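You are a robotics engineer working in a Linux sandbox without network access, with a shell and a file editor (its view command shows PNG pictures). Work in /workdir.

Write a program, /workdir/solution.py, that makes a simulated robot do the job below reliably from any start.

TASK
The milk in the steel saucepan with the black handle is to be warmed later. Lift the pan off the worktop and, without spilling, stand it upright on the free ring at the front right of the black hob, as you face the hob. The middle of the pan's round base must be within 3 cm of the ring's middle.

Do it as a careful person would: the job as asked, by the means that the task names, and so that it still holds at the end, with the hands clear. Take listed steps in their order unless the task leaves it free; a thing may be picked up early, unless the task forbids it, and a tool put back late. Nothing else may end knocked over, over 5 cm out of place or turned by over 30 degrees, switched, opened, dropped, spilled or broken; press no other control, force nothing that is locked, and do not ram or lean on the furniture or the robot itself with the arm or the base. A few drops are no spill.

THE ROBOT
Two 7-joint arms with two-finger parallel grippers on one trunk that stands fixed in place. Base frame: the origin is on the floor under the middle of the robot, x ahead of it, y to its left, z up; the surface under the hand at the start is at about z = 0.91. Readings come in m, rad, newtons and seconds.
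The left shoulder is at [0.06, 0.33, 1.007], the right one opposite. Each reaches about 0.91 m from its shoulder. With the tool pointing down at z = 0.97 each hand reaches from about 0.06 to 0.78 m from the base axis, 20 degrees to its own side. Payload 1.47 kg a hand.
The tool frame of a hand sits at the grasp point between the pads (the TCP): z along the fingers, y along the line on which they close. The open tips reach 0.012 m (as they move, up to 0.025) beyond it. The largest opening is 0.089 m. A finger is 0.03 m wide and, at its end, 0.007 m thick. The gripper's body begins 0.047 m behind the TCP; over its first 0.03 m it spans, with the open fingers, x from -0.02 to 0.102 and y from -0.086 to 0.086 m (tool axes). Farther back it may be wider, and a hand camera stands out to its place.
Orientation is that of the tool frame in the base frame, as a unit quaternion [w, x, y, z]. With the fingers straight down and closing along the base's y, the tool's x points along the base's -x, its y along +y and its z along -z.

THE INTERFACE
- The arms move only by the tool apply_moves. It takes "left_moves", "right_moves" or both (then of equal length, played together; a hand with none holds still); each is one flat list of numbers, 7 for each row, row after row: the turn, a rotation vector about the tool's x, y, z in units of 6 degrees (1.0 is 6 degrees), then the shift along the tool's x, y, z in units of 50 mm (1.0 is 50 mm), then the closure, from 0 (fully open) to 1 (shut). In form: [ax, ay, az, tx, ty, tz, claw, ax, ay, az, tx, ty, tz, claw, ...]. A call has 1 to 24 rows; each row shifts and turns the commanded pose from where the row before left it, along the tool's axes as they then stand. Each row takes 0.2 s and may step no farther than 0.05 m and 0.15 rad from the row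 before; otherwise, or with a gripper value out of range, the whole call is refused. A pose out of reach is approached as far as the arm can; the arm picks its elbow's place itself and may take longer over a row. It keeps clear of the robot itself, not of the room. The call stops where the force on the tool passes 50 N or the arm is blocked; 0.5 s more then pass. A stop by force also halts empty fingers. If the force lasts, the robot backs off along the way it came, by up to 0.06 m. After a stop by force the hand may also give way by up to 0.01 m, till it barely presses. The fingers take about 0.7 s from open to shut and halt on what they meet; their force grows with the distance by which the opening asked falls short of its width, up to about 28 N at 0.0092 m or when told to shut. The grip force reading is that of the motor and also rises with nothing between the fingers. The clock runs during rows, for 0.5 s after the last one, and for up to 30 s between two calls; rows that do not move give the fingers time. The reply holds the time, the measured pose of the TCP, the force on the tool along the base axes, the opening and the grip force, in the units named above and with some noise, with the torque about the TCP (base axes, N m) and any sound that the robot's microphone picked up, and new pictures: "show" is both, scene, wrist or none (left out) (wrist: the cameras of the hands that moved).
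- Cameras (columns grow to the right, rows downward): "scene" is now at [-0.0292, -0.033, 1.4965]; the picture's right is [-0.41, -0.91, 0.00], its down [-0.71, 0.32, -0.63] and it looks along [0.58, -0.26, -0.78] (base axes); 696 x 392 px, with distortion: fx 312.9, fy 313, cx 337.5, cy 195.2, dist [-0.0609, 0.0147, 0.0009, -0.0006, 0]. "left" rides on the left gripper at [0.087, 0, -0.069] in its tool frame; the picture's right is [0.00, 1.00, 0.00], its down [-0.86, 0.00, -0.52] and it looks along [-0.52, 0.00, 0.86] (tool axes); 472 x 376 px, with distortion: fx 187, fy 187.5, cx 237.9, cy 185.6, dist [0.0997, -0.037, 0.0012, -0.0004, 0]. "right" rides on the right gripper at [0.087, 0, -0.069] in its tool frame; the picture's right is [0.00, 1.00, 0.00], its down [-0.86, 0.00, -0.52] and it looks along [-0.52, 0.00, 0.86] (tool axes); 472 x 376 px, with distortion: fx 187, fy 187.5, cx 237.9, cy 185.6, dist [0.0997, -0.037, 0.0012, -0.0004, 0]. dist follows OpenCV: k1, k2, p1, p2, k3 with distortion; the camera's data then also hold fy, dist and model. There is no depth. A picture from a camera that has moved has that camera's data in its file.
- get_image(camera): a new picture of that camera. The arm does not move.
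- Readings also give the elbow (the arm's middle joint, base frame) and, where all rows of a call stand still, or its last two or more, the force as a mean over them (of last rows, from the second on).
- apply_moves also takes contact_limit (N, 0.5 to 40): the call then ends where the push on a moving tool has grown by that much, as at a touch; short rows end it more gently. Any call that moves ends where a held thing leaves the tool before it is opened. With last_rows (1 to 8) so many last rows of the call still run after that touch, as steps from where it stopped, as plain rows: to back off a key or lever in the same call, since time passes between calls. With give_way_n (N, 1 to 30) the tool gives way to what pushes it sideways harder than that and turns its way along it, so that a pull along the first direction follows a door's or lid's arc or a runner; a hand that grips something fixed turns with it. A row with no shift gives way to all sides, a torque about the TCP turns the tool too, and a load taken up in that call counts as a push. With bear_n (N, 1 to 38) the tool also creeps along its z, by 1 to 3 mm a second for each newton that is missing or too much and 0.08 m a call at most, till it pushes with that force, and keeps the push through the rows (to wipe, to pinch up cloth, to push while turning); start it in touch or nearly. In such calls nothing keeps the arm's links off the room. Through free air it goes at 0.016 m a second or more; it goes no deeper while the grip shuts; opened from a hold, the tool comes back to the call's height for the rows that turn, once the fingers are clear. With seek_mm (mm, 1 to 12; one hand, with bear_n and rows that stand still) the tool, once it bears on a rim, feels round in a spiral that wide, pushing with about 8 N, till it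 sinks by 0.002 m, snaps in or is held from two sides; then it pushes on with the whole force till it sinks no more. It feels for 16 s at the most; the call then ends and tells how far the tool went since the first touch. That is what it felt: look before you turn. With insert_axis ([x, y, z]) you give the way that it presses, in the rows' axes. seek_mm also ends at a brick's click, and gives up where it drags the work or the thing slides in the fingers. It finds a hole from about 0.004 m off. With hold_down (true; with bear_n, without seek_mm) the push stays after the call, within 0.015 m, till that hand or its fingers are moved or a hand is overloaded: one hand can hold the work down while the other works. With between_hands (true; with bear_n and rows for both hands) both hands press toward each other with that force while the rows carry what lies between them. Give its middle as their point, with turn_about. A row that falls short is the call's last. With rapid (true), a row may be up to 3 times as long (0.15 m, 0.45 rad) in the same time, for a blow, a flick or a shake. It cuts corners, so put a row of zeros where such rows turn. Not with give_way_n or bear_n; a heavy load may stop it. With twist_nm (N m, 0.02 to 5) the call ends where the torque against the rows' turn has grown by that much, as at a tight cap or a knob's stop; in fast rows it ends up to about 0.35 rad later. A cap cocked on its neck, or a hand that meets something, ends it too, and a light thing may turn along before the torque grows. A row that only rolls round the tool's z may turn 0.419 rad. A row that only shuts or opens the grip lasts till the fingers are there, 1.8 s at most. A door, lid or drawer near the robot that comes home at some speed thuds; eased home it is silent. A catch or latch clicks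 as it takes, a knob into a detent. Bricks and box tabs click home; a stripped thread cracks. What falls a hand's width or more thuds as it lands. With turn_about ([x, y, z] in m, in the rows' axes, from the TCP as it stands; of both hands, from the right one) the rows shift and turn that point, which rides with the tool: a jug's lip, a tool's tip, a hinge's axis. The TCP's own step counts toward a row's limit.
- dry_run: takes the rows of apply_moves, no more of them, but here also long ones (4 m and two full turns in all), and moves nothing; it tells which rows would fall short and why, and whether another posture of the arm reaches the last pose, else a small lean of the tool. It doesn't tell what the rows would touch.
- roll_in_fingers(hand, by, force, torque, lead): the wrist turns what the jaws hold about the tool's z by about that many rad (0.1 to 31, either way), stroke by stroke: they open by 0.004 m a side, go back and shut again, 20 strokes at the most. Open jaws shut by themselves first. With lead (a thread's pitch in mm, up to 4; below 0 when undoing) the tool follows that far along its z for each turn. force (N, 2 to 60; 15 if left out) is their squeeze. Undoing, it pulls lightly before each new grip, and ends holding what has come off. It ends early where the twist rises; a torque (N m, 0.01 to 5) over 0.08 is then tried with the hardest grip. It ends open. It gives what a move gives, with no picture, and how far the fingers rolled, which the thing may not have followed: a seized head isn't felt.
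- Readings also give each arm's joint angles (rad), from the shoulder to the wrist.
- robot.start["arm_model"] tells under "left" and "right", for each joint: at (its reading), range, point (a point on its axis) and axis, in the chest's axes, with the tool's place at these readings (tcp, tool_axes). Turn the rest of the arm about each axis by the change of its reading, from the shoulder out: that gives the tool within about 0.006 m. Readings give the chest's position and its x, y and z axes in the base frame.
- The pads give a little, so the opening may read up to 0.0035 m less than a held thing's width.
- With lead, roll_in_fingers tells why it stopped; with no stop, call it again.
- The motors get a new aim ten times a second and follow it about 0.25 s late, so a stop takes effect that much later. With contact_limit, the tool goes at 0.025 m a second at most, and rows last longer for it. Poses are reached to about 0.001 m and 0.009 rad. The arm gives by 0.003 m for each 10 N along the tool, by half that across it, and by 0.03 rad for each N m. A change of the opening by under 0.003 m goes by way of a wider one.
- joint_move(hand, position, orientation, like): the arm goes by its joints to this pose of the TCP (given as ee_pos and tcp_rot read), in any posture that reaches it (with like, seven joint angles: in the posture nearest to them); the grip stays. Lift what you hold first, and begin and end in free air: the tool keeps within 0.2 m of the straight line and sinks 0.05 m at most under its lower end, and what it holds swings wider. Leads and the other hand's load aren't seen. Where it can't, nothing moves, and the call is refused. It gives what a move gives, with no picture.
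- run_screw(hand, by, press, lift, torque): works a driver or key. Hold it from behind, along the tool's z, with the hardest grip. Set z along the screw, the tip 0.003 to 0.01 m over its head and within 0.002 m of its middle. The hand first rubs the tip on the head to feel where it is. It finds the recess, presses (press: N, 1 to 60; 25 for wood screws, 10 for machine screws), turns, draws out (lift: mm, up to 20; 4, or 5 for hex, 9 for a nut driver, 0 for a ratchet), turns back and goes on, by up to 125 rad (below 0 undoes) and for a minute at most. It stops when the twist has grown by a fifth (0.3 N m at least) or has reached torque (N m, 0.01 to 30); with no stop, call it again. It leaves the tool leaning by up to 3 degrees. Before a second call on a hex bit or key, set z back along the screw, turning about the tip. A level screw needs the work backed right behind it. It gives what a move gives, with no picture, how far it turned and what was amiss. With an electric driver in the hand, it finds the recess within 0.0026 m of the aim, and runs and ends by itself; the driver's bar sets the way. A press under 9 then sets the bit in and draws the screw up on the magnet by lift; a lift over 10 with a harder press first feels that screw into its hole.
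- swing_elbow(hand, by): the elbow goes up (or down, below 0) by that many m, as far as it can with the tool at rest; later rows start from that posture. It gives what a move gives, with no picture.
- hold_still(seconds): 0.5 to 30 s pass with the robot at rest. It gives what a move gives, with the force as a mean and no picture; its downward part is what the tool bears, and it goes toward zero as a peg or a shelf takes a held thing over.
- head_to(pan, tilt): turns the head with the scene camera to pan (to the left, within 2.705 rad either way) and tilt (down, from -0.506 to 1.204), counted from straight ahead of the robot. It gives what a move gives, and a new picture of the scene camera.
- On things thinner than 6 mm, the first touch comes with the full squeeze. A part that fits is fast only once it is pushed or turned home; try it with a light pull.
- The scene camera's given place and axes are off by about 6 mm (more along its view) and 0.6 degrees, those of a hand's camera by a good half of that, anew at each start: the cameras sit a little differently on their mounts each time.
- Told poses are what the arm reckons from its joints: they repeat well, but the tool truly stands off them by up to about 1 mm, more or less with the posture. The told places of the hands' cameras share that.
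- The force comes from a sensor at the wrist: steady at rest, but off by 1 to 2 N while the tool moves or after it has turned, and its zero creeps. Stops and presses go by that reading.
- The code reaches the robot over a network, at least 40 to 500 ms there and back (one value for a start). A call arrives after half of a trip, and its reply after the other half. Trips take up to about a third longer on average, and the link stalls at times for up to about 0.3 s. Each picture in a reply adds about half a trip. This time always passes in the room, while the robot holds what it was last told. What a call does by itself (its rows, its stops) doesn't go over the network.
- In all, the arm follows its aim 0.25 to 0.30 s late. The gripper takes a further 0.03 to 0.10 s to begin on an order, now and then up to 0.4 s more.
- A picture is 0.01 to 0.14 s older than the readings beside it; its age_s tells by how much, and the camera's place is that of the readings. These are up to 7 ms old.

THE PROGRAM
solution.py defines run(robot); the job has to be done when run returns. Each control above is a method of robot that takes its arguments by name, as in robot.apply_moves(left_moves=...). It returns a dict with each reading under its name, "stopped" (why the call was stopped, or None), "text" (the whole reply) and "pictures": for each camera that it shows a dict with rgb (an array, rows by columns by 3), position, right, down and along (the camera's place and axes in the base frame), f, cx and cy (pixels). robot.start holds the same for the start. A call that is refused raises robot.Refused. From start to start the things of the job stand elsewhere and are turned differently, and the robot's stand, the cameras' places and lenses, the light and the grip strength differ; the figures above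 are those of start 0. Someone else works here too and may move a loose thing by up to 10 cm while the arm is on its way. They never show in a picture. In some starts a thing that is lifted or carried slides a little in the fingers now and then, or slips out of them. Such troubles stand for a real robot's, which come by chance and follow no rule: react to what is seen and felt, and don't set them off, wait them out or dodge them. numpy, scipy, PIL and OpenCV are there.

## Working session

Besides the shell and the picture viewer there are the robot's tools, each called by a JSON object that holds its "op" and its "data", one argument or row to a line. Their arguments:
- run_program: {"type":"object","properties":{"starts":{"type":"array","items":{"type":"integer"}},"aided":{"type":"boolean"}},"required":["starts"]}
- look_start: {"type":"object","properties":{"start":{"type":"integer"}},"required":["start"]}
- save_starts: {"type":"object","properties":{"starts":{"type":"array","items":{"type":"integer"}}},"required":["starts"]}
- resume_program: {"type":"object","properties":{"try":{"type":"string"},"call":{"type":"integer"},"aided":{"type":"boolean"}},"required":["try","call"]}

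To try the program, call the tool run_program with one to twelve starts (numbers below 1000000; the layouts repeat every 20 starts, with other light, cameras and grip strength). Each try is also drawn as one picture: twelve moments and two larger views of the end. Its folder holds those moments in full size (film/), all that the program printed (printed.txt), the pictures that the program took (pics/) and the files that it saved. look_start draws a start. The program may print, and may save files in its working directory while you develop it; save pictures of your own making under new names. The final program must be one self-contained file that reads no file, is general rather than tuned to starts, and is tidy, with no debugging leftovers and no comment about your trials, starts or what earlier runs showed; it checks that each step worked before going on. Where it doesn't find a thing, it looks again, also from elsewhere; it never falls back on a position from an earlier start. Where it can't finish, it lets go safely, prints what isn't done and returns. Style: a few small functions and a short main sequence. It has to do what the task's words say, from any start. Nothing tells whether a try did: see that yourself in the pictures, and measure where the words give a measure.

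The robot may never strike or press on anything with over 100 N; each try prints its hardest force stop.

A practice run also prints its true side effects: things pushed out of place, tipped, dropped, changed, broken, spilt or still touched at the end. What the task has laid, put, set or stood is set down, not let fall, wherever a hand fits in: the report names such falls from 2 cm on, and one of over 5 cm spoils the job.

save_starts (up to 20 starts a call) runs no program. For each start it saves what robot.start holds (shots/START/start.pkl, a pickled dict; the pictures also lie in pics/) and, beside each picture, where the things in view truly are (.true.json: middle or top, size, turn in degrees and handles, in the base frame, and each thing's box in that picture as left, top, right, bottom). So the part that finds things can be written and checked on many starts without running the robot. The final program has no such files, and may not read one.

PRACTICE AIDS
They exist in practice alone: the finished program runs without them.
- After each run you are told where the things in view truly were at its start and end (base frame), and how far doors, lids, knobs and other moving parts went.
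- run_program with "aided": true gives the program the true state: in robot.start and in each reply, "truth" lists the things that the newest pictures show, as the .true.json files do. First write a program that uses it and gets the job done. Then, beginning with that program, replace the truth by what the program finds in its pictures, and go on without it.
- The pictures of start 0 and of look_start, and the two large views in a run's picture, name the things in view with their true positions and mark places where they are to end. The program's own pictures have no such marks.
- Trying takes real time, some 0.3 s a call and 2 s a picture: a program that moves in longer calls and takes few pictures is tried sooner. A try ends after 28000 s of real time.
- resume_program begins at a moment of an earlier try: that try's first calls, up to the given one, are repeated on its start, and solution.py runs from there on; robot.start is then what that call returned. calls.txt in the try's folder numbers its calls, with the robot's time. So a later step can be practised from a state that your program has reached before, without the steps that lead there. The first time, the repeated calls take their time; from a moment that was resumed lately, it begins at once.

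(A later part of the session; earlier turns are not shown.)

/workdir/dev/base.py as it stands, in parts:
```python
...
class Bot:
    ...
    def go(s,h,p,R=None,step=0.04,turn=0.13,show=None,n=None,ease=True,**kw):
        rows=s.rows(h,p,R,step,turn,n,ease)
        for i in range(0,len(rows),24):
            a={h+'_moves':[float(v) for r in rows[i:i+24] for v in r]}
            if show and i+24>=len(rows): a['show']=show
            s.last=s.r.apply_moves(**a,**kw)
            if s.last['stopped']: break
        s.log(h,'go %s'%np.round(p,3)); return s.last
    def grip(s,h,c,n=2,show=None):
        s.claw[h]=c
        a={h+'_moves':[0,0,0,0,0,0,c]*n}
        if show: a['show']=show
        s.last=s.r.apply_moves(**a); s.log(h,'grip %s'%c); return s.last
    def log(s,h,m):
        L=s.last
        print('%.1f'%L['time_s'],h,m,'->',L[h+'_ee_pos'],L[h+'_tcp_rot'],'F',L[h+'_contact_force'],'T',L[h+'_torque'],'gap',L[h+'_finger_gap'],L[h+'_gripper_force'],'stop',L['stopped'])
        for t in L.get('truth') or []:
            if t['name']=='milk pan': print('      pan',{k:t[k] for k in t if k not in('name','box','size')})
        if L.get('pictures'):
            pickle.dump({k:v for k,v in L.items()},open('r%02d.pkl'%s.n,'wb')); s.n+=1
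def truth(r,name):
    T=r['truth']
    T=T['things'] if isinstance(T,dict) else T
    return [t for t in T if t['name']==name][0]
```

```bash
cd /workdir; grep -A1 "===\|hold\|grip 1" runs/003_start0/printed.txt | grep -v "^--" | grep -v " go " | cut -c1-170 | awk '/grip 1/{print; getline; next} {print}' | sed 's/\[[-0-9., ]*\] F/F/'
```

```text
=== s 0.09
26.3 right grip 1 -> [0.5417, -0.2673, 0.9719] F [-0.3, -0.3, -0.1] T [0.07, -0.07, -0.03] gap 0.0244 27.7 stop None
29.7 right hold -> [0.5409, -0.267, 0.9914] F [-0.7, -0.1, -3.5] T [-0.03, 0.01, 0.07] gap 0.0244 27.8 stop None
      pan {'centre': [0.537, -0.252, 0.976], 'yaw': -90.0, 'tilt': 7, 'foot_top_z': [0.909, 1.044], 'handles': [[0.541, -0.333, 1.014]]}
=== s 0.1
35.4 right grip 1 -> [0.541, -0.277, 0.9738] F [-0.5, -0.7, 0.3] T [0.06, -0.11, -0.02] gap 0.0244 27.8 stop None
39.0 right hold -> [0.5412, -0.2774, 0.994] F [0.7, -1.4, -0.4] T [0.0, -0.11, -0.07] gap 0.0249 28.0 stop None
      pan {'centre': [0.538, -0.255, 0.959], 'yaw': -90.0, 'tilt': 0, 'foot_top_z': [0.91, 1.008], 'handles': [[0.541, -0.34, 0.986]]}
=== s 0.13
46.0 right grip 1 -> [0.5392, -0.3059, 0.9766] F [0.0, -1.3, 0.0] T [0.11, -0.07, -0.02] gap 0.0297 27.6 stop None
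49.8 right hold -> [0.5409, -0.3075, 1.0004] F [0.0, -0.6, -2.4] T [0.01, 0.02, 0.01] gap 0.0297 27.6 stop None
      pan {'centre': [0.539, -0.243, 0.974], 'yaw': -91.0, 'tilt': 6, 'foot_top_z': [0.909, 1.039], 'handles': [[0.541, -0.325, 1.011]]}
=== s 0.145
55.5 right grip 1 -> [0.5403, -0.3219, 0.9867] F [0.8, 0.6, 0.5] T [-0.03, 0.06, -0.05] gap 0.0304 28.1 stop None
58.8 right hold -> [0.5408, -0.3217, 1.0046] F [-0.2, 0.1, -2.6] T [-0.02, 0.01, 0.01] gap 0.0304 28.4 stop None
      pan {'centre': [0.539, -0.243, 0.97], 'yaw': -90.0, 'tilt': 5, 'foot_top_z': [0.908, 1.032], 'handles': [[0.541, -0.326, 1.004]]}
=== s 0.16
64.5 right grip 1 -> [0.5413, -0.3364, 0.9901] F [-0.2, -0.2, -0.1] T [-0.14, -0.04, -0.06] gap 0.0304 27.8 stop None
67.9 right hold -> [0.5407, -0.3381, 1.01] F [-0.1, 0.2, -3.1] T [-0.2, -0.01, 0.0] gap 0.0304 28.2 stop None
      pan {'centre': [0.537, -0.246, 0.971], 'yaw': -90.0, 'tilt': 5, 'foot_top_z': [0.908, 1.034], 'handles': [[0.541, -0.328, 1.006]]}
=== s 0.175
73.8 right grip 1 -> [0.5409, -0.3518, 0.9939] F [-0.6, -0.3, 0.1] T [-0.1, 0.06, 0.01] gap 0.0304 27.6 stop None
77.3 right hold -> [0.5406, -0.3514, 1.0133] F [-0.2, 0.9, -2.8] T [-0.14, 0.05, 0.01] gap 0.0304 28.1 stop None
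      pan {'centre': [0.538, -0.244, 0.97], 'yaw': -90.0, 'tilt': 5, 'foot_top_z': [0.908, 1.033], 'handles': [[0.541, -0.327, 1.004]]}
=== s 0.19
83.1 right grip 1 -> [0.5406, -0.3665, 0.9981] F [0.3, 1.2, -0.1] T [-0.07, -0.09, -0.08] gap 0.0304 27.7 stop None
86.7 right hold -> [0.5409, -0.3671, 1.0173] F [-0.4, 0.3, -2.4] T [-0.07, -0.02, 0.04] gap 0.0304 28.0 stop None
      pan {'centre': [0.538, -0.245, 0.97], 'yaw': -90.0, 'tilt': 5, 'foot_top_z': [0.909, 1.031], 'handles': [[0.541, -0.328, 1.004]]}
```

```bash
cd /workdir; sed -n '/=== s 0.1$/,/=== s 0.145/p' runs/003_start0/printed.txt | cut -c1-200; python3 - <<'E'
import cv2, numpy as np, glob
f=sorted(glob.glob('/workdir/runs/003_start0/pics/*_right.png'))
print(f)
ims=[cv2.imread(x) for x in f[-7:-1]]
cv2.imwrite('/workdir/dev/z.png',np.vstack([np.hstack(ims[:3]),np.hstack(ims[3:6])]))
E
```

```text
=== s 0.1
33.8 right go [ 0.541 -0.277  0.974] -> [0.541, -0.2767, 0.9742] [0.0, 0.706, 0.708, 0.001] F [-0.1, 0.0, -0.3] T [0.01, -0.02, 0.0] gap 0.0532 0.1 stop None
      pan {'centre': [0.538, -0.251, 0.959], 'yaw': -90.0, 'tilt': 0, 'foot_top_z': [0.91, 1.008], 'handles': [[0.542, -0.336, 0.986]]}
35.4 right grip 1 -> [0.541, -0.277, 0.9738] [-0.001, 0.706, 0.708, 0.001] F [-0.5, -0.7, 0.3] T [0.06, -0.11, -0.02] gap 0.0244 27.8 stop None
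      pan {'centre': [0.537, -0.251, 0.959], 'yaw': -90.0, 'tilt': 0, 'foot_top_z': [0.91, 1.008], 'handles': [[0.541, -0.336, 0.986]]}
37.3 right go [ 0.541 -0.277  0.994] -> [0.5413, -0.2776, 0.994] [0.0, 0.707, 0.707, 0.001] F [0.4, -1.3, -0.2] T [-0.01, -0.13, -0.09] gap 0.0249 27.7 stop None
      pan {'centre': [0.538, -0.255, 0.959], 'yaw': -90.0, 'tilt': 0, 'foot_top_z': [0.91, 1.008], 'handles': [[0.541, -0.34, 0.986]]}
39.0 right hold -> [0.5412, -0.2774, 0.994] [0.001, 0.707, 0.707, 0.001] F [0.7, -1.4, -0.4] T [0.0, -0.11, -0.07] gap 0.0249 28.0 stop None
      pan {'centre': [0.538, -0.255, 0.959], 'yaw': -90.0, 'tilt': 0, 'foot_top_z': [0.91, 1.008], 'handles': [[0.541, -0.34, 0.986]]}
40.9 right go [ 0.541 -0.277  0.974] -> [0.5426, -0.2787, 0.9783] [0.001, 0.708, 0.707, 0.003] F [0.2, -3.4, 7.2] T [0.03, -0.05, -0.01] gap 0.0249 28.0 stop None
      pan {'centre': [0.539, -0.253, 0.951], 'yaw': -89.0, 'tilt': 21, 'foot_top_z': [0.853, 1.049], 'handles': [[0.544, -0.342, 0.946]]}
43.1 right grip 0.4 -> [0.5425, -0.2776, 0.9795] [0.001, 0.708, 0.707, 0.002] F [-0.1, 0.1, -0.2] T [0.0, -0.01, -0.01] gap 0.0537 0.0 stop None
      pan {'centre': [0.544, -0.239, 0.959], 'yaw': -87.0, 'tilt': 0, 'foot_top_z': [0.91, 1.008], 'handles': [[0.552, -0.324, 0.986]]}
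=== s 0.13
44.4 right go [ 0.541 -0.307  0.982] -> [0.539, -0.3055, 0.9769] [-0.002, 0.708, 0.707, 0.001] F [0.1, 0.2, -0.3] T [-0.01, -0.01, 0.0] gap 0.0537 0.4 stop None
      pan {'centre': [0.544, -0.239, 0.959], 'yaw': -87.0, 'tilt': 0, 'foot_top_z': [0.91, 1.008], 'handles': [[0.551, -0.324, 0.986]]}
46.0 right grip 1 -> [0.5392, -0.3059, 0.9766] [-0.002, 0.708, 0.707, 0.001] F [0.0, -1.3, 0.0] T [0.11, -0.07, -0.02] gap 0.0297 27.6 stop None
      pan {'centre': [0.538, -0.238, 0.959], 'yaw': -91.0, 'tilt': 0, 'foot_top_z': [0.91, 1.008], 'handles': [[0.539, -0.323, 0.986]]}
48.1 right go [ 0.541 -0.307  1.002] -> [0.5409, -0.3076, 1.0004] [0.001, 0.706, 0.708, -0.003] F [-0.2, 0.2, -3.0] T [-0.09, 0.02, 0.02] gap 0.0297 28.3 stop None
      pan {'centre': [0.539, -0.243, 0.974], 'yaw': -91.0, 'tilt': 6, 'foot_top_z': [0.909, 1.039], 'handles': [[0.541, -0.325, 1.011]]}
49.8 right hold -> [0.5409, -0.3075, 1.0004] [0.0, 0.706, 0.708, -0.002] F [0.0, -0.6, -2.4] T [0.01, 0.02, 0.01] gap 0.0297 27.6 stop None
      pan {'centre': [0.539, -0.243, 0.974], 'yaw': -91.0, 'tilt': 6, 'foot_top_z': [0.909, 1.039], 'handles': [[0.541, -0.325, 1.011]]}
51.5 right go [ 0.541 -0.307  0.982] -> [0.5416, -0.3067, 0.9828] [-0.002, 0.706, 0.708, -0.001] F [-0.3, -0.8, -1.6] T [0.12, -0.02, 0.03] gap 0.0297 28.4 stop None
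      pan {'centre': [0.54, -0.24, 0.963], 'yaw': -91.0, 'tilt': 2, 'foot_top_z': [0.91, 1.016], 'handles': [[0.542, -0.324, 0.992]]}
52.7 right grip 0.4 -> [0.5416, -0.3067, 0.9827] [-0.002, 0.706, 0.708, -0.001] F [-0.1, 0.2, 0.0] T [-0.03, -0.01, -0.01] gap 0.0528 0.0 stop None
      pan {'centre': [0.54, -0.241, 0.959], 'yaw': -91.0, 'tilt': 0, 'foot_top_z': [0.91, 1.008], 'handles': [[0.542, -0.326, 0.986]]}
=== s 0.145
['/workdir/runs/003_start0/pics/013_right.png', '/workdir/runs/003_start0/pics/016_right.png', '/workdir/runs/003_start0/pics/024_right.png', '/workdir/runs/003_start0/pics/032_right.png', '/workdir/runs/003_start0/pics/040_right.png', '/workdir/runs/003_start0/pics/047_right.png', '/workdir/runs/003_start0/pics/055_right.png', '/workdir/runs/003_start0/pics/063_right.png']
```

View /workdir/dev/z.png

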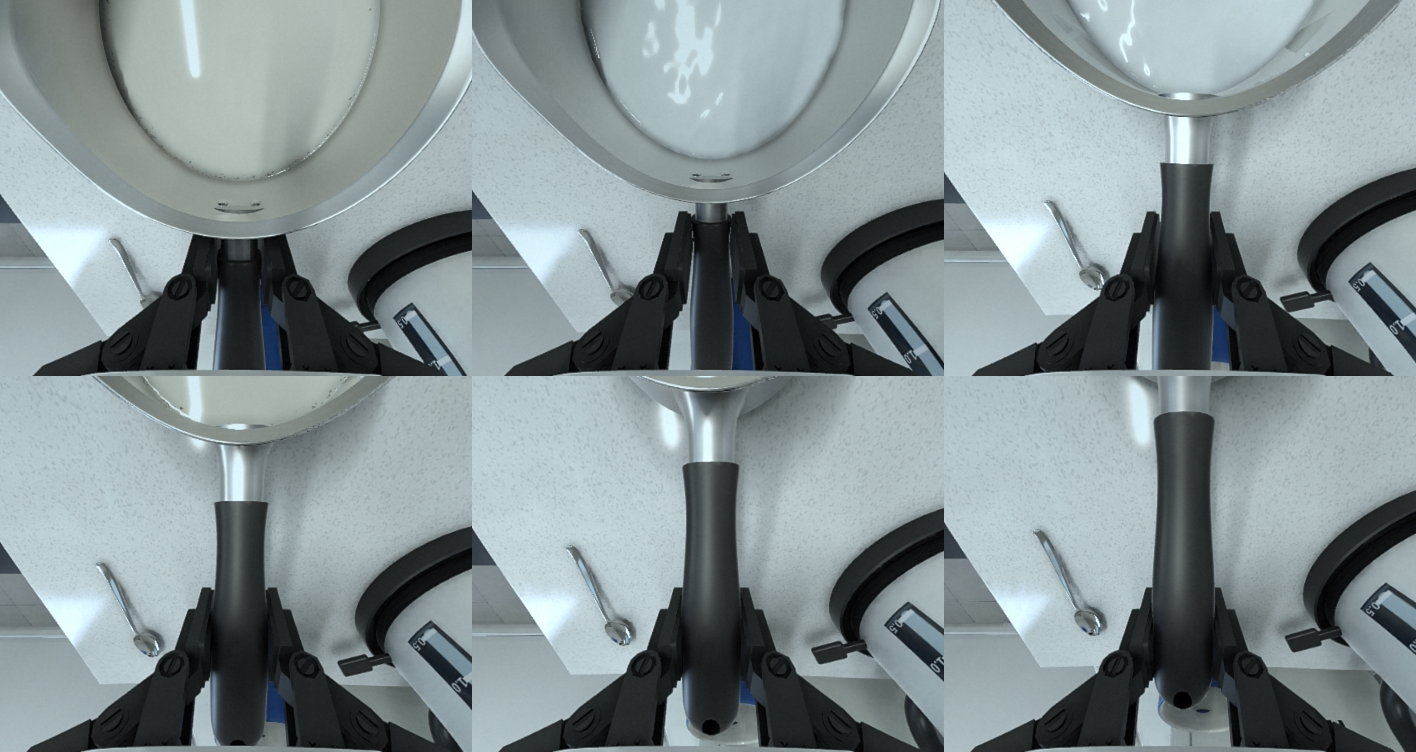

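```bash
cd /workdir; cat > dev/ik.py <<'E'
import numpy as np, pickle
from scipy.spatial.transform import Rotation as Rot
from scipy.optimize import least_squares
S=pickle.load(open('/workdir/shots/0/start.pkl','rb'))
def fk(q,h='right',pts=False):
    m=S['arm_model'][h]; R=np.eye(3); t=np.array([0,0,1.007]); P=[]
    for a,p,ax,qi in zip(m['at'],m['point'],m['axis'],q):
        ax=np.array(ax)/np.linalg.norm(ax); p=np.array(p); P.append(R@p+t)
        Ri=Rot.from_rotvec(ax*(qi-a)).as_matrix()
        t=t+R@(p-Ri@p); R=R@Ri
    out=(R@np.array(m['tcp'])+t, R@np.array(m['tool_axes']).T)
    return out+(np.array(P),) if pts else out
def ik(p,R,q0,h='right',w=0.01):
    lo,hi=np.array(S['arm_model'][h]['range']).T
    def f(q,w,qq):
        a,b=fk(q,h); return np.r_[(a-p)*3,Rot.from_matrix(b@R.T).as_rotvec(),w*(q-qq)]
    r=least_squares(f,np.clip(q0,lo+.06,hi-.06),bounds=(lo+.05,hi-.05),args=(w,q0))
    return r.x,np.linalg.norm(r.fun[:6])
def side(theta,head=-np.pi/2,slope=np.radians(15)):
    u=np.array([np.cos(head),np.sin(head),0]); up=np.array([0,0,1.])
    h=u*np.cos(slope)+up*np.sin(slope); n=up*np.cos(slope)-u*np.sin(slope); f=np.cross(up,u)
    z=f*np.cos(theta)-n*np.sin(theta)
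    return np.c_[h,np.cross(z,h),z]
if __name__=='__main__':
    np.set_printoptions(precision=2,suppress=True,linewidth=200)
    rng=np.random.default_rng(0)
    lo,hi=np.array(S['arm_model']['right']['range']).T
    for p in ([0.49,-0.28,0.975],[0.53,0.02,1.0]):
        print(p); out=[]
        for k in range(40):
            q,e=ik(np.array(p),side(np.radians(25)),rng.uniform(lo,hi))
            if e<0.003:
                P=fk(q,pts=True)[2]
                if P[3][2]>1.15: out.append((q,P))
        for q,P in sorted(out,key=lambda a:a[0][6]): print(q,'elbow',P[3],'wrist',P[5])
E
python3 dev/ik.py
```

```text
[0.49, -0.28, 0.975]
[-2.11  0.76  2.27  2.83 -2.24  0.77 -3.  ] elbow [ 0.   -0.5   1.24] wrist [ 0.27 -0.32  1.1 ]
[-2.12  0.76  2.28  2.83 -2.24  0.76 -3.  ] elbow [ 0.   -0.5   1.24] wrist [ 0.27 -0.32  1.1 ]
[-2.12  0.76  2.28  2.83 -2.24  0.76 -3.  ] elbow [ 0.   -0.5   1.24] wrist [ 0.27 -0.32  1.1 ]
[-2.12  0.76  2.28  2.83 -2.24  0.76 -3.  ] elbow [ 0.   -0.5   1.24] wrist [ 0.27 -0.32  1.1 ]
[-2.28  0.64  2.42  2.81 -2.25  0.65 -2.89] elbow [-0.01 -0.46  1.26] wrist [ 0.27 -0.32  1.11]
[ 0.83 -0.63 -0.68  2.8  -2.25  0.63 -2.87] elbow [-0.01 -0.45  1.27] wrist [ 0.27 -0.32  1.11]
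[ 0.78 -0.6  -0.63  2.8  -2.26  0.6  -2.84] elbow [-0.01 -0.44  1.27] wrist [ 0.28 -0.32  1.11]
[ 2.52  0.6  -2.3   2.63 -2.92  0.15 -1.58] elbow [-0.03 -0.22  1.27] wrist [ 0.3  -0.24  1.14]
[ 2.48  0.63 -2.23  2.62 -3.    0.14 -1.45] elbow [-0.03 -0.21  1.26] wrist [ 0.3  -0.23  1.14]
[-0.84 -0.88  1.24  2.66  2.7   0.19 -0.56] elbow [-0.05 -0.14  1.21] wrist [ 0.28 -0.18  1.09]
[-1.02  1.03  1.73  2.77  0.85 -1.61  0.22] elbow [ 0.23 -0.51  1.17] wrist [ 0.26 -0.19  1.04]
[ 1.32 -0.17 -0.78  2.9   0.83 -0.96  0.9 ] elbow [ 0.09 -0.35  1.3 ] wrist [ 0.24 -0.22  1.01]
[ 0.3  -0.13  0.21  2.92  0.76 -0.86  1.04] elbow [ 0.07 -0.32  1.3 ] wrist [ 0.24 -0.23  1.01]
[ 0.15 -0.14  0.35  2.93  0.75 -0.85  1.07] elbow [ 0.07 -0.31  1.3 ] wrist [ 0.24 -0.23  1.01]
[ 0.1  -0.14  0.4   2.93  0.73 -0.85  1.08] elbow [ 0.06 -0.31  1.3 ] wrist [ 0.24 -0.23  1.01]
[ 2.56  0.29 -2.12  2.96  0.56 -0.74  1.32] elbow [ 0.04 -0.26  1.3 ] wrist [ 0.24 -0.25  1.01]
[ 2.55  0.3  -2.11  2.97  0.54 -0.73  1.34] elbow [ 0.03 -0.26  1.29] wrist [ 0.24 -0.25  1.01]
[-0.65 -0.33  1.07  2.97  0.49 -0.72  1.4 ] elbow [ 0.03 -0.25  1.29] wrist [ 0.23 -0.26  1.01]
[ 2.05  0.86 -1.99  2.98 -0.45 -0.71  2.36] elbow [ 0.01 -0.12  1.21] wrist [ 0.24 -0.32  1.04]
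[-1.85  1.12  2.03  2.88 -2.27  1.08  3.  ] elbow [ 0.03 -0.59  1.15] wrist [ 0.26 -0.33  1.09]
[-1.85  1.12  2.03  2.88 -2.27  1.08  3.  ] elbow [ 0.03 -0.59  1.16] wrist [ 0.26 -0.33  1.09]
[0.53, 0.02, 1.0]
[ 2.15  0.53 -1.46  2.16 -1.14  0.42 -3.  ] elbow [ 0.02 -0.17  1.26] wrist [ 0.31 -0.02  1.13]
[ 1.47  0.14 -0.62  2.13 -1.51  0.81 -2.88] elbow [ 0.1  -0.25  1.29] wrist [ 0.31 -0.02  1.14]
[-2.82 -0.14 -2.55  2.13 -1.6   0.95 -2.88] elbow [ 0.13 -0.28  1.29] wrist [ 0.31 -0.02  1.14]
[-1.26 -0.99  1.81  1.62  3.   -0.53 -0.56] elbow [ 0.03 -0.07  1.16] wrist [0.32 0.12 1.12]
[-1.34 -0.82  2.1   1.68  2.43 -0.59 -0.09] elbow [ 0.05 -0.09  1.19] wrist [0.31 0.12 1.09]
[-1.39 -0.75  2.21  1.7   2.27 -0.64  0.04] elbow [ 0.06 -0.1   1.2 ] wrist [0.31 0.12 1.08]
[ 0.26  0.91  1.15  1.74  1.14 -1.61  0.21] elbow [ 0.28 -0.22  1.17] wrist [0.3  0.12 1.07]
[ 0.26  0.91  1.15  1.74  1.14 -1.61  0.21] elbow [ 0.28 -0.22  1.17] wrist [0.3  0.11 1.07]
[ 0.26  0.91  1.15  1.74  1.14 -1.61  0.21] elbow [ 0.28 -0.22  1.17] wrist [0.3  0.11 1.07]
[ 0.26  0.91  1.15  1.74  1.14 -1.61  0.22] elbow [ 0.28 -0.22  1.17] wrist [0.3  0.11 1.07]
[-2.17 -0.53 -3.    1.78  1.61 -1.08  0.35] elbow [ 0.16 -0.17  1.23] wrist [0.3  0.11 1.06]
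[ 2.2   0.97 -1.57  2.26 -0.13  0.15  2.56] elbow [-0.04 -0.1   1.17] wrist [ 0.29 -0.02  1.08]
[-0.95 -0.78  1.57  2.22 -0.72  0.23  3.  ] elbow [-0.02 -0.13  1.21] wrist [ 0.3  -0.03  1.11]
[ 2.19  0.78 -1.57  2.22 -0.72  0.23  3.  ] elbow [-0.02 -0.13  1.21] wrist [ 0.3  -0.03  1.11]
[ 2.19  0.78 -1.57  2.22 -0.72  0.23  3.  ] elbow [-0.02 -0.13  1.21] wrist [ 0.3  -0.03  1.11]
[ 2.19  0.78 -1.57  2.22 -0.72  0.23  3.  ] elbow [-0.02 -0.13  1.21] wrist [ 0.3  -0.03  1.11]
```

```bash
cd /workdir; cat > dev/cams.py <<'E'
import pickle, numpy as np
from scipy.spatial.transform import Rotation as Rot
np.set_printoptions(precision=3,suppress=True,linewidth=200)
for i in range(20):
    s=pickle.load(open(f'shots/{i}/start.pkl','rb'))
    w,x,y,z=s['right_tcp_rot']; R=Rot.from_quat([x,y,z,w]); c=s['pictures']['right']; sc=s['pictures']['scene']
    print(i,R.inv().apply(c['position']-s['right_ee_pos']),R.inv().apply(c['along']),c['f'],'scene f',sc['f'],np.array(s['right_joint angles']),np.array(s['right_tcp_rot']))
E
python3 dev/cams.py
cat > dev/ik2.py <<'E'
import sys; sys.path.insert(0,'/workdir/dev')
from ik import *
np.set_printoptions(precision=2,suppress=True,linewidth=200)
def side2(theta,psi,head=-np.pi/2,slope=np.radians(15)):
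    theta,psi=np.radians([theta,psi])
    u=np.array([np.cos(head),np.sin(head),0]); up=np.array([0,0,1.])
    h=u*np.cos(slope)+up*np.sin(slope); n=up*np.cos(slope)-u*np.sin(slope); f=np.cross(up,u)
    z=np.cos(psi)*(f*np.cos(theta)-n*np.sin(theta))-np.sin(psi)*h; y=n*np.cos(theta)+f*np.sin(theta)
    return np.c_[np.cross(y,z),y,z]
def track(q,p1,R1,n=12):
    p0,R0=fk(q); rv=Rot.from_matrix(R0.T@R1).as_rotvec(); worst=0
    for t in np.linspace(0,1,n+1)[1:]:
        q,e=ik(p0+(p1-p0)*t,R0@Rot.from_rotvec(rv*t).as_matrix(),q,w=0.03); worst=max(worst,e)
    P=fk(q,pts=True)[2]; print('   ',p1,q,'err %.3f'%worst,'elbow',P[3],'wrist',P[5]); return q
if __name__=='__main__':
  for th,ps in ((20,30),(25,35)):
    for g,pl in (([0.49,-0.23,0.975],[0.527,0.02,1.0]),([0.637,-0.26,0.975],[0.627,-0.03,1.0])):
        print(th,ps); g=np.array(g); R=side2(th,ps); q=np.array(S['right_joint angles'])
        q=track(q,g-0.06*R[:,2]+[0,0,0.12],R); q=track(q,g-0.06*R[:,2],R); q=track(q,g,R); q=track(q,(g+pl)/2,R); q=track(q,np.array(pl),R)
E
python3 dev/ik2.py
```

```text
0 [ 0.086  0.    -0.068] [-0.517  0.     0.856] 187.0 scene f 312.9 [ 1.703 -0.609 -0.939  1.681 -0.497  1.82  -2.412] [0.    0.001 1.    0.   ]
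1 [ 0.086  0.    -0.069] [-0.517  0.     0.856] 187.0 scene f 330.6 [ 1.206 -0.592 -0.473  1.967 -0.26   1.709 -2.375] [0. 0. 1. 0.]
2 [ 0.087  0.001 -0.069] [-0.517 -0.001  0.856] 187.0 scene f 271.9 [-0.66  -0.248  0.007  1.862  0.002  1.525  2.489] [0.001 0.    1.    0.   ]
3 [ 0.086  0.    -0.068] [-0.517  0.     0.856] 187.0 scene f 259.7 [ 1.011 -0.309 -0.333  1.663 -0.101  1.77  -2.47 ] [0.    0.001 1.    0.   ]
4 [ 0.086  0.    -0.068] [-0.517 -0.002  0.856] 187.0 scene f 285.2 [-0.695 -0.236 -0.038  1.792 -0.009  1.583  2.409] [0. 0. 1. 0.]
5 [ 0.085 -0.    -0.069] [-0.515 -0.001  0.857] 187.0 scene f 302.2 [ 1.15  -0.421 -0.438  1.745 -0.175  1.782 -2.431] [-0.002  0.     1.     0.001]
6 [ 0.087  0.001 -0.068] [-0.518 -0.     0.855] 187.0 scene f 324.9 [ 1.192 -0.661 -0.464  2.028 -0.284  1.717 -2.367] [ 0.     0.     1.    -0.001]
7 [ 0.087  0.    -0.068] [-0.517 -0.     0.856] 187.0 scene f 335.5 [-0.333  0.195 -0.389  1.304  0.073  1.655  2.433] [0. 0. 1. 0.]
8 [ 0.087  0.    -0.069] [-0.519  0.001  0.855] 187.0 scene f 350.5 [ 1.234 -0.45  -0.482  1.691 -0.211  1.85  -2.407] [0. 0. 1. 0.]
9 [ 0.086 -0.001 -0.069] [-0.518 -0.001  0.856] 187.0 scene f 271.8 [ 0.902 -0.284 -0.25   1.674 -0.07   1.744 -2.491] [0. 0. 1. 0.]
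10 [ 0.087  0.    -0.069] [-0.518  0.     0.856] 187.0 scene f 336.3 [ 1.147 -0.407 -0.433  1.751 -0.171  1.763 -2.429] [ 0.001  0.     1.    -0.001]
11 [ 0.086  0.    -0.069] [-0.516  0.     0.856] 187.0 scene f 351.2 [ 1.134 -0.391 -0.426  1.607 -0.168  1.888 -2.457] [0.001 0.    1.    0.   ]
12 [ 0.087  0.    -0.069] [-0.515  0.001  0.857] 187.0 scene f 353.3 [ 1.152 -0.487 -0.429  1.67  -0.208  1.913 -2.443] [0.    0.001 1.    0.   ]
13 [ 0.087  0.    -0.069] [-0.519 -0.001  0.855] 187.0 scene f 291.8 [ 1.237 -0.405 -0.49   1.62  -0.195  1.88  -2.419] [-0.001  0.001  1.     0.   ]
14 [ 0.087 -0.    -0.068] [-0.518  0.001  0.856] 187.0 scene f 279.1 [-0.62  -0.248 -0.126  1.85  -0.03   1.539  2.4  ] [0. 0. 1. 0.]
15 [ 0.086  0.    -0.069] [-0.517 -0.001  0.856] 187.0 scene f 264.7 [ 1.077 -0.34  -0.38   1.738 -0.126  1.717 -2.443] [0.001 0.    1.    0.   ]
16 [ 0.087 -0.001 -0.069] [-0.516 -0.001  0.857] 187.0 scene f 263.8 [ 1.203 -0.531 -0.48   1.984 -0.237  1.634 -2.375] [0.001 0.001 1.    0.   ]
17 [ 0.087  0.001 -0.069] [-0.516  0.     0.857] 187.0 scene f 286.3 [ 1.061 -0.316 -0.368  1.686 -0.115  1.747 -2.452] [0.002 0.001 1.    0.001]
18 [ 0.087 -0.001 -0.069] [-0.517  0.001  0.856] 187.0 scene f 343.0 [ 1.148 -0.449 -0.433  1.649 -0.194  1.899 -2.447] [0.    0.002 1.    0.   ]
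19 [ 0.087  0.001 -0.069] [-0.518  0.     0.856] 187.0 scene f 300.3 [ 1.049 -0.283 -0.358  1.653 -0.099  1.754 -2.456] [0. 0. 1. 0.]
20 30
    [ 0.44 -0.25  1.12] [ 0.81 -1.19 -0.78  2.82 -1.09  0.31 -1.23] err 0.001 elbow [-0.09 -0.54  1.15] wrist [ 0.23 -0.39  1.16]
    [ 0.44 -0.25  1.  ] [ 0.36 -0.51 -0.7   3.03 -0.99 -0.57 -1.39] err 0.002 elbow [-0.03 -0.4   1.28] wrist [ 0.22 -0.38  1.04]
    [ 0.49 -0.23  0.97] [ 0.47 -0.14 -0.6   2.91 -0.71 -0.81 -1.46] err 0.000 elbow [ 0.07 -0.36  1.3 ] wrist [ 0.27 -0.36  1.01]
    [ 0.51 -0.11  0.99] [ 0.69 -0.06 -0.21  2.78  0.02 -0.72 -1.66] err 0.000 elbow [ 0.09 -0.32  1.3 ] wrist [ 0.28 -0.22  1.02]
    [0.53 0.02 1.  ] [ 0.9   0.16 -0.06  2.43  0.59 -0.64 -1.95] err 0.000 elbow [ 0.12 -0.25  1.29] wrist [ 0.29 -0.07  1.04]
20 30
    [ 0.59 -0.28  1.12] [ 1.2  -0.73 -1.2   2.42 -0.91  0.02 -1.46] err 0.001 elbow [ 0.04 -0.52  1.24] wrist [ 0.37 -0.41  1.15]
    [ 0.59 -0.28  1.  ] [ 1.54 -0.43 -1.71  2.56 -0.79 -0.48 -1.6 ] err 0.001 elbow [ 0.11 -0.46  1.27] wrist [ 0.36 -0.4   1.03]
    [ 0.64 -0.26  0.97] [ 1.99 -0.49 -2.04  2.43 -0.55 -0.52 -1.8 ] err 0.000 elbow [ 0.17 -0.46  1.25] wrist [ 0.4  -0.36  1.01]
    [ 0.63 -0.15  0.99] [ 2.47 -0.35 -2.17  2.42 -0.08 -0.59 -1.9 ] err 0.000 elbow [ 0.19 -0.38  1.27] wrist [ 0.39 -0.24  1.02]
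    [ 0.63 -0.03  1.  ] [ 3.   -0.38 -2.33  2.24  0.47 -0.61 -2.21] err 0.001 elbow [ 0.21 -0.31  1.27] wrist [ 0.38 -0.11  1.04]
25 35
    [ 0.45 -0.26  1.12] [ 0.91 -1.23 -0.8   2.74 -0.88  0.46 -1.39] err 0.001 elbow [-0.07 -0.56  1.14] wrist [ 0.24 -0.4   1.18]
    [ 0.45 -0.26  1.  ] [ 0.76 -0.86 -1.1   2.94 -1.15 -0.11 -1.37] err 0.001 elbow [-0.06 -0.51  1.22] wrist [ 0.24 -0.4   1.06]
    [ 0.49 -0.23  0.97] [ 0.94 -0.34 -1.13  2.84 -0.91 -0.54 -1.38] err 0.001 elbow [ 0.05 -0.42  1.29] wrist [ 0.28 -0.37  1.03]
    [ 0.51 -0.11  0.99] [ 0.96 -0.13 -0.6   2.75 -0.25 -0.56 -1.49] err 0.000 elbow [ 0.09 -0.34  1.3 ] wrist [ 0.3  -0.24  1.04]
    [0.53 0.02 1.  ] [ 1.13  0.1  -0.4   2.46  0.29 -0.48 -1.69] err 0.000 elbow [ 0.11 -0.27  1.29] wrist [ 0.31 -0.1   1.05]
25 35
    [ 0.59 -0.29  1.12] [ 1.3  -0.88 -1.2   2.34 -0.77  0.26 -1.6 ] err 0.001 elbow [ 0.05 -0.55  1.21] wrist [ 0.38 -0.42  1.18]
    [ 0.59 -0.29  1.  ] [ 1.45 -0.71 -1.58  2.49 -0.86 -0.15 -1.63] err 0.000 elbow [ 0.09 -0.53  1.23] wrist [ 0.37 -0.42  1.06]
    [ 0.64 -0.26  0.97] [ 1.84 -0.62 -1.89  2.36 -0.75 -0.28 -1.67] err 0.000 elbow [ 0.16 -0.49  1.24] wrist [ 0.42 -0.39  1.03]
    [ 0.63 -0.15  0.99] [ 2.3  -0.36 -2.08  2.38 -0.38 -0.42 -1.65] err 0.000 elbow [ 0.18 -0.39  1.27] wrist [ 0.41 -0.27  1.04]
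    [ 0.63 -0.03  1.  ] [ 2.98 -0.3  -2.43  2.25  0.16 -0.41 -1.88] err 0.001 elbow [ 0.19 -0.32  1.28] wrist [ 0.4  -0.14  1.06]
```

```bash
cd /workdir; cat >> dev/base.py <<'E'
def side2(theta,psi,head=-np.pi/2,slope=np.radians(15)):
    theta,psi=np.radians([theta,psi])
    u=np.array([np.cos(head),np.sin(head),0]); up=np.array([0,0,1.])
    h=u*np.cos(slope)+up*np.sin(slope); n=up*np.cos(slope)-u*np.sin(slope); f=np.cross(up,u)
    z=np.cos(psi)*(f*np.cos(theta)-n*np.sin(theta))-np.sin(psi)*h; y=n*np.cos(theta)+f*np.sin(theta)
    return Rot.from_matrix(np.c_[np.cross(y,z),y,z])
E
sed -i "s/'stop',L\['stopped'\])/'stop',L['stopped'],'q',np.round(L[h+'_joint angles'],1))/" dev/base.py
cat > dev/e3.py <<'E'
def run(robot):
    b=Bot(robot); b.claw['right']=0.4
    C=np.array([0.541,-0.177,0]); s=0.12
    R=side2(20,30); z=R.as_matrix()[:,2]
    g=np.array([C[0],C[1]-s,0.986+(s-0.16)*0.27])
    b.go('right',g-0.06*z+[0,0,0.14],R,show='both')
    b.go('right',g-0.06*z,R,show='both',contact_limit=8)
    b.go('right',g,R,show='both',contact_limit=4)
    b.grip('right',1,3,show='both')
    b.last=robot.hold_still(seconds=1); b.log('right','hold')
    for dz in (0.01,0.02,0.035):
        b.go('right',g+[0,0,dz],R,step=0.005,show='both')
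    for i in range(3):
        b.last=robot.hold_still(seconds=3); b.log('right','hold')
    b.grip('right',1,2,show='both')
    print(b.last['text'])
E
cat dev/base.py dev/e3.py > solution.py
```

```text
(no output)
```

{"op": "resume_program", "data": {
  "try": "runs/002_start0",
  "call": 4,
  "aided": true
}}

```text
start 0: the program ran to its end; ended at 47 s after 12 calls; force stops 0; side effects: milk pan is still touched; picture: runs/004_start0/film.png
truly, at the start (base frame, m): milk pan middle [0.537, -0.252, 0.959], turned -90.0 degrees; hob front right ring top [0.577, 0.079, 0.916], turned -90.0 degrees; hob three zone key middle [0.422, 0.136, 0.916], slid to -0.0 (shut 0.0, open 0.002); hob four zone key middle [0.422, 0.096, 0.916], slid to -0.0 (shut 0.0, open 0.002); hob two zone key middle [0.422, 0.176, 0.916], slid to -0.0 (shut 0.0, open 0.002); hob one zone key middle [0.422, 0.216, 0.916], slid to -0.0 (shut 0.0, open 0.002); hob plus key middle [0.422, 0.276, 0.916], slid to -0.0 (shut 0.0, open 0.002); hob minus key middle [0.422, 0.316, 0.916], slid to -0.0 (shut 0.0, open 0.002); teaspoon middle [0.42, -0.4, 0.917], turned -80.0 degrees; hob power key middle [0.422, 0.356, 0.916], slid to -0.0 (shut 0.0, open 0.002); oven temperature dial middle [0.315, 0.057, 0.816], turned to 0.0 degrees (shut 0.0, open 260.0); mug middle [0.56, -0.468, 0.957], turned -90.0 degrees; kettle lid middle [0.76, -0.386, 1.125], turned to -0.0 degrees (shut 0.0, open 82.0); kettle switch middle [0.663, -0.438, 0.948], turned to 0.0 degrees (shut 0.0, open 14.0); lid middle [0.82, -0.19, 1.063], turned -90.0 degrees; kettle middle [0.76, -0.414, 1.024], turned -90.0 degrees
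truly, at the end (base frame, m): milk pan middle [0.541, -0.251, 0.994], turned -96.0 degrees; hob front right ring top [0.577, 0.079, 0.916], turned -90.0 degrees; mug middle [0.56, -0.468, 0.957], turned -90.0 degrees; teaspoon middle [0.42, -0.4, 0.917], turned -80.0 degrees; kettle middle [0.76, -0.414, 1.024], turned -90.0 degrees; kettle base middle [0.76, -0.382, 0.921], turned -90.0 degrees; kettle lid middle [0.76, -0.386, 1.125], turned to -0.0 degrees (shut 0.0, open 82.0); coffee jar middle [0.82, -0.19, 0.991], turned -90.0 degrees; lid middle [0.82, -0.19, 1.063], turned -90.0 degrees; hob power key middle [0.422, 0.356, 0.916], slid to -0.0 (shut 0.0, open 0.002); kettle base cord middle [0.891, -0.331, 0.946]; hob minus key middle [0.422, 0.316, 0.916], slid to -0.0 (shut 0.0, open 0.002); kettle base plug middle [0.924, -0.32, 1.06], turned -90.0 degrees; hob plus key middle [0.422, 0.276, 0.916], slid to -0.0 (shut 0.0, open 0.002); oven mode dial middle [0.315, 0.397, 0.816], turned to 0.0 degrees (shut 0.0, open 270.0); microwave plug middle [0.924, -0.48, 1.06], turned -90.0 degrees
truly, parts that move: hob three zone key slides from 0 (shut) to 2 (open) mm: -0 at the start, -0 to -0 on the way, -0 at the end; hob four zone key slides from 0 (shut) to 2 (open) mm: -0 at the start, -0 to -0 on the way, -0 at the end; hob two zone key slides from 0 (shut) to 2 (open) mm: -0 at the start, -0 to -0 on the way, -0 at the end; hob one zone key slides from 0 (shut) to 2 (open) mm: -0 at the start, -0 to -0 on the way, -0 at the end; hob plus key slides from 0 (shut) to 2 (open) mm: -0 at the start, -0 to -0 on the way, -0 at the end; hob minus key slides from 0 (shut) to 2 (open) mm: -0 at the start, -0 to -0 on the way, -0 at the end; hob power key slides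 from 0 (shut) to 2 (open) mm: -0 at the start, -0 to -0 on the way, -0 at the end; oven temperature dial turns from 0 (shut) to 260 (open) degrees: 0 at the start, 0 to 0 on the way, 0 at the end
-0.297  1.01 ] -> [0.5412, -0.2965, 1.011] [0.299, 0.418, 0.729, 0.452] F [0.3, -0.2, -6.3] T [-0.65, 0.08, 0.03] gap 0.0196 28.3 stop None q [ 1.1 -0.6 -1.4  2.7 -0.8 -0.4 -1.7]
      pan {'centre': [0.541, -0.251, 0.994], 'yaw': -96.0, 'tilt': 9, 'foot_top_z': [0.93, 1.058], 'handles': [[0.539, -0.336, 1.023]]}
38.4 right hold -> [0.5412, -0.2966, 1.0109] [0.299, 0.418, 0.729, 0.452] F [0.1, -0.2, -6.3] T [-0.65, 0.07, 0.03] gap 0.0196 28.3 stop None q [ 1.1 -0.6 -1.4  2.7 -0.8 -0.4 -1.7]
      pan {'centre': [0.541, -0.251, 0.994], 'yaw': -96.0, 'tilt': 9, 'foot_top_z': [0.93, 1.058], 'handles': [[0.539, -0.336, 1.023]]}
42.0 right hold -> [0.5412, -0.2966, 1.0109] [0.299, 0.418, 0.729, 0.452] F [0.0, -0.2, -6.2] T [-0.65, 0.08, 0.02] gap 0.0196 27.8 stop None q [ 1.1 -0.6 -1.4  2.7 -0.8 -0.4 -1.7]
      pan {'centre': [0.541, -0.251, 0.994], 'yaw': -96.0, 'tilt': 9, 'foot_top_z': [0.93, 1.058], 'handles': [[0.539, -0.336, 1.023]]}
45.7 right hold -> [0.5412, -0.2966, 1.0109] [0.299, 0.418, 0.729, 0.452] F [0.2, -0.2, -6.3] T [-0.65, 0.07, 0.03] gap 0.0196 27.8 stop None q [ 1.1 -0.6 -1.4  2.7 -0.8 -0.4 -1.7]
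      pan {'centre': [0.541, -0.251, 0.994], 'yaw': -96.0, 'tilt': 9, 'foot_top_z': [0.93, 1.058], 'handles': [[0.539, -0.336, 1.023]]}
46.7 right grip 1 -> [0.5412, -0.2966, 1.0109] [0.299, 0.418, 0.729, 0.452] F [0.2, -0.1, -6.2] T [-0.66, 0.07, 0.01] gap 0.0196 27.6 stop None q [ 1.1 -0.6 -1.4  2.7 -0.8 -0.4 -1.7]
      pan {'centre': [0.541, -0.251, 0.994], 'yaw': -96.0, 'tilt': 9, 'foot_top_z': [0.93, 1.058], 'handles': [[0.539, -0.336, 1.023]]}
time_s: 46.7
left_ee_pos: [0.2801, 0.4794, 1.2199]
left_tcp_rot: [0.0, 0.001, 1.0, -0.001]
left_contact_force: [0.0, -0.1, 0.1]
left_mean force: [-0.01, -0.09, 0.11]
left_torque: [0.02, 0.02, -0.01]
left_finger_gap: 0.0889
left_gripper_force: 0.1
left_joint angles: [1.07, -0.997, -0.56, 1.719, -0.604, 2.243, -2.808]
left_elbow: [-0.022, 0.5378, 1.2039]
right_ee_pos: [0.5412, -0.2966, 1.0109]
right_tcp_rot: [0.299, 0.418, 0.729, 0.452]
right_contact_force: [0.2, -0.1, -6.2]
right_mean force: [0.11, -0.11, -6.2]
right_torque: [-0.66, 0.07, 0.01]
right_finger_gap: 0.0196
right_gripper_force: 27.6
right_joint angles: [1.138, -0.555, -1.388, 2.716, -0.799, -0.4, -1.686]
right_elbow: [0.0449, -0.4847, 1.2611]
right joints allow a turn about the tool's z of: [6.283, -2.443]
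chest position: [0.0, 0.0, 1.007]
chest axes: [[1.0, 0.0, -0.0001], [0.0, 1.0, 0.0], [0.0001, 0.0, 1.0]]
head pan, tilt: [-0.051, 0.799]
```

```bash
cd /workdir; head -16 runs/004_start0/printed.txt | cut -c1-220; python3 - <<'E'
import cv2, numpy as np, glob
f=sorted(glob.glob('/workdir/runs/004_start0/pics/*_right.png'))
g=sorted(glob.glob('/workdir/runs/004_start0/pics/*_scene.png'))
print(f)
f=[f[i] for i in (-7,-6,-5,-1)]; g=[g[i] for i in (-7,-6,-5,-1)]
a=np.hstack([cv2.imread(x) for x in f])
b=np.hstack([cv2.resize(cv2.imread(x)[110:298,345:581],None,fx=2,fy=2,interpolation=cv2.INTER_CUBIC) for x in g])
cv2.imwrite('/workdir/dev/z.png',np.vstack([a,b]))
E
```

```text
16.4 right go [ 0.492 -0.321  1.14 ] -> [0.4927, -0.3222, 1.1405] [0.298, 0.417, 0.73, 0.452] F [-0.3, 0.3, 0.0] T [-0.02, -0.02, -0.05] gap 0.0528 0.0 stop None q [ 0.9 -1.1 -0.9  2.6 -0.8  0.3 -1.6]
      pan {'centre': [0.537, -0.252, 0.959], 'yaw': -90.0, 'tilt': 0, 'foot_top_z': [0.91, 1.008], 'handles': [[0.541, -0.337, 0.986]]}
22.8 right go [ 0.492 -0.321  1.   ] -> [0.4921, -0.321, 1.0002] [0.3, 0.419, 0.729, 0.451] F [0.1, 0.1, -0.3] T [0.02, -0.02, 0.0] gap 0.0528 0.0 stop None q [ 0.9 -0.7 -1.3  2.9 -0.9 -0.3 -1.7]
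      pan {'centre': [0.537, -0.252, 0.959], 'yaw': -90.0, 'tilt': 0, 'foot_top_z': [0.91, 1.008], 'handles': [[0.541, -0.337, 0.986]]}
26.0 right go [ 0.541 -0.297  0.975] -> [0.5411, -0.2975, 0.9757] [0.3, 0.419, 0.729, 0.451] F [-0.1, -0.2, 0.1] T [0.01, 0.0, 0.01] gap 0.0528 0.1 stop None q [ 1.3 -0.5 -1.6  2.7 -0.7 -0.5 -1.8]
      pan {'centre': [0.537, -0.252, 0.959], 'yaw': -90.0, 'tilt': 0, 'foot_top_z': [0.91, 1.008], 'handles': [[0.541, -0.337, 0.986]]}
27.9 right grip 1 -> [0.5408, -0.2972, 0.9756] [0.302, 0.419, 0.728, 0.451] F [0.5, 0.8, 0.0] T [0.16, -0.28, -0.03] gap 0.0211 27.5 stop None q [ 1.3 -0.5 -1.6  2.7 -0.7 -0.6 -1.8]
      pan {'centre': [0.537, -0.252, 0.96], 'yaw': -90.0, 'tilt': 0, 'foot_top_z': [0.91, 1.009], 'handles': [[0.541, -0.337, 0.987]]}
29.7 right hold -> [0.5408, -0.2972, 0.9757] [0.302, 0.419, 0.728, 0.451] F [0.5, 0.9, 0.0] T [0.15, -0.28, -0.03] gap 0.0211 27.7 stop None q [ 1.3 -0.5 -1.6  2.7 -0.7 -0.6 -1.8]
      pan {'centre': [0.538, -0.252, 0.96], 'yaw': -90.0, 'tilt': 0, 'foot_top_z': [0.91, 1.009], 'handles': [[0.541, -0.337, 0.987]]}
30.9 right go [ 0.541 -0.297  0.985] -> [0.5418, -0.2971, 0.9843] [0.298, 0.419, 0.732, 0.447] F [-0.2, -0.1, -3.2] T [-0.23, -0.11, 0.06] gap 0.02 28.0 stop None q [ 1.3 -0.5 -1.5  2.7 -0.8 -0.5 -1.7]
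      pan {'centre': [0.539, -0.252, 0.967], 'yaw': -92.0, 'tilt': 6, 'foot_top_z': [0.908, 1.027], 'handles': [[0.542, -0.337, 0.996]]}
32.8 right go [ 0.541 -0.297  0.995] -> [0.5405, -0.2974, 0.9946] [0.297, 0.419, 0.731, 0.45] F [0.1, -0.2, -6.7] T [-0.65, 0.05, 0.02] gap 0.0196 27.8 stop None q [ 1.2 -0.5 -1.5  2.7 -0.8 -0.5 -1.7]
      pan {'centre': [0.54, -0.252, 0.978], 'yaw': -96.0, 'tilt': 9, 'foot_top_z': [0.913, 1.042], 'handles': [[0.539, -0.337, 1.006]]}
34.6 right go [ 0.541 -0.297  1.01 ] -> [0.5412, -0.2965, 1.011] [0.299, 0.418, 0.729, 0.452] F [0.3, -0.2, -6.3] T [-0.65, 0.08, 0.03] gap 0.0196 28.3 stop None q [ 1.1 -0.6 -1.4  2.7 -0.8 -0.4 -1.7]
      pan {'centre': [0.541, -0.251, 0.994], 'yaw': -96.0, 'tilt': 9, 'foot_top_z': [0.93, 1.058], 'handles': [[0.539, -0.336, 1.023]]}
['/workdir/runs/004_start0/pics/005_right.png', '/workdir/runs/004_start0/pics/006_right.png', '/workdir/runs/004_start0/pics/007_right.png', '/workdir/runs/004_start0/pics/008_right.png', '/workdir/runs/004_start0/pics/009_right.png', '/workdir/runs/004_start0/pics/011_right.png', '/workdir/runs/004_start0/pics/012_right.png', '/workdir/runs/004_start0/pics/013_right.png', '/workdir/runs/004_start0/pics/018_right.png']
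```

View /workdir/dev/z.png

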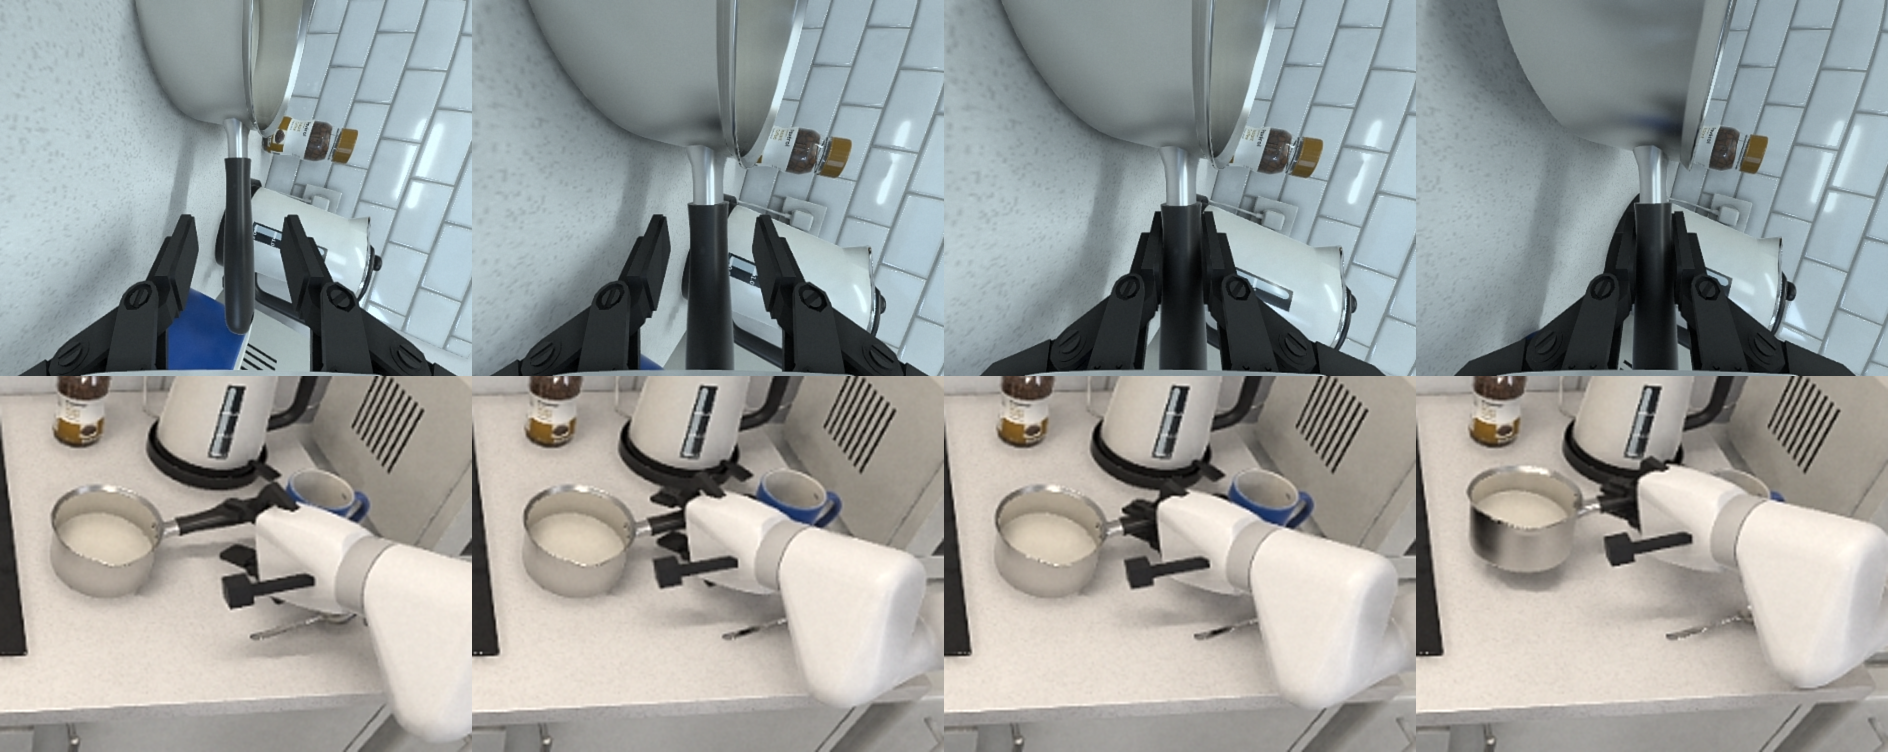

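```bash
cd /workdir; cat > dev/e4.py <<'E'
def run(robot):
    b=Bot(robot); b.claw['right']=0.42
    b.grip('right',0.42,2,show='scene')
    for th,ps,s,dep in ((15,30,0.12,0),(10,30,0.12,0),(12,35,0.112,0.005),(12,25,0.11,0.0),(12,30,0.135,0.0)):
        print('=====',th,ps,s,dep)
        pan=truth(b.last,'milk pan'); H=np.array(pan['handles'][0]); hd=np.radians(pan['yaw']); u=np.array([np.cos(hd),np.sin(hd),0.27])
        R=side2(th,ps,hd); z=R.as_matrix()[:,2]
        g=H+(s-0.16)*u-dep*z
        b.go('right',g-0.05*z,R,step=0.02,contact_limit=6)
        b.go('right',g,R,contact_limit=4)
        b.grip('right',1,3,show='wrist')
        b.go('right',g+[0,0,0.03],R,step=0.005,show='both')
        b.last=robot.hold_still(seconds=2); b.log('right','hold')
        b.go('right',g,R,step=0.004,contact_limit=8,show='wrist')
        b.grip('right',0.42,4)
        b.go('right',g-0.05*z,R,step=0.02,show='both')
E
cat dev/base.py dev/e4.py > solution.py
```

```text
(no output)
```

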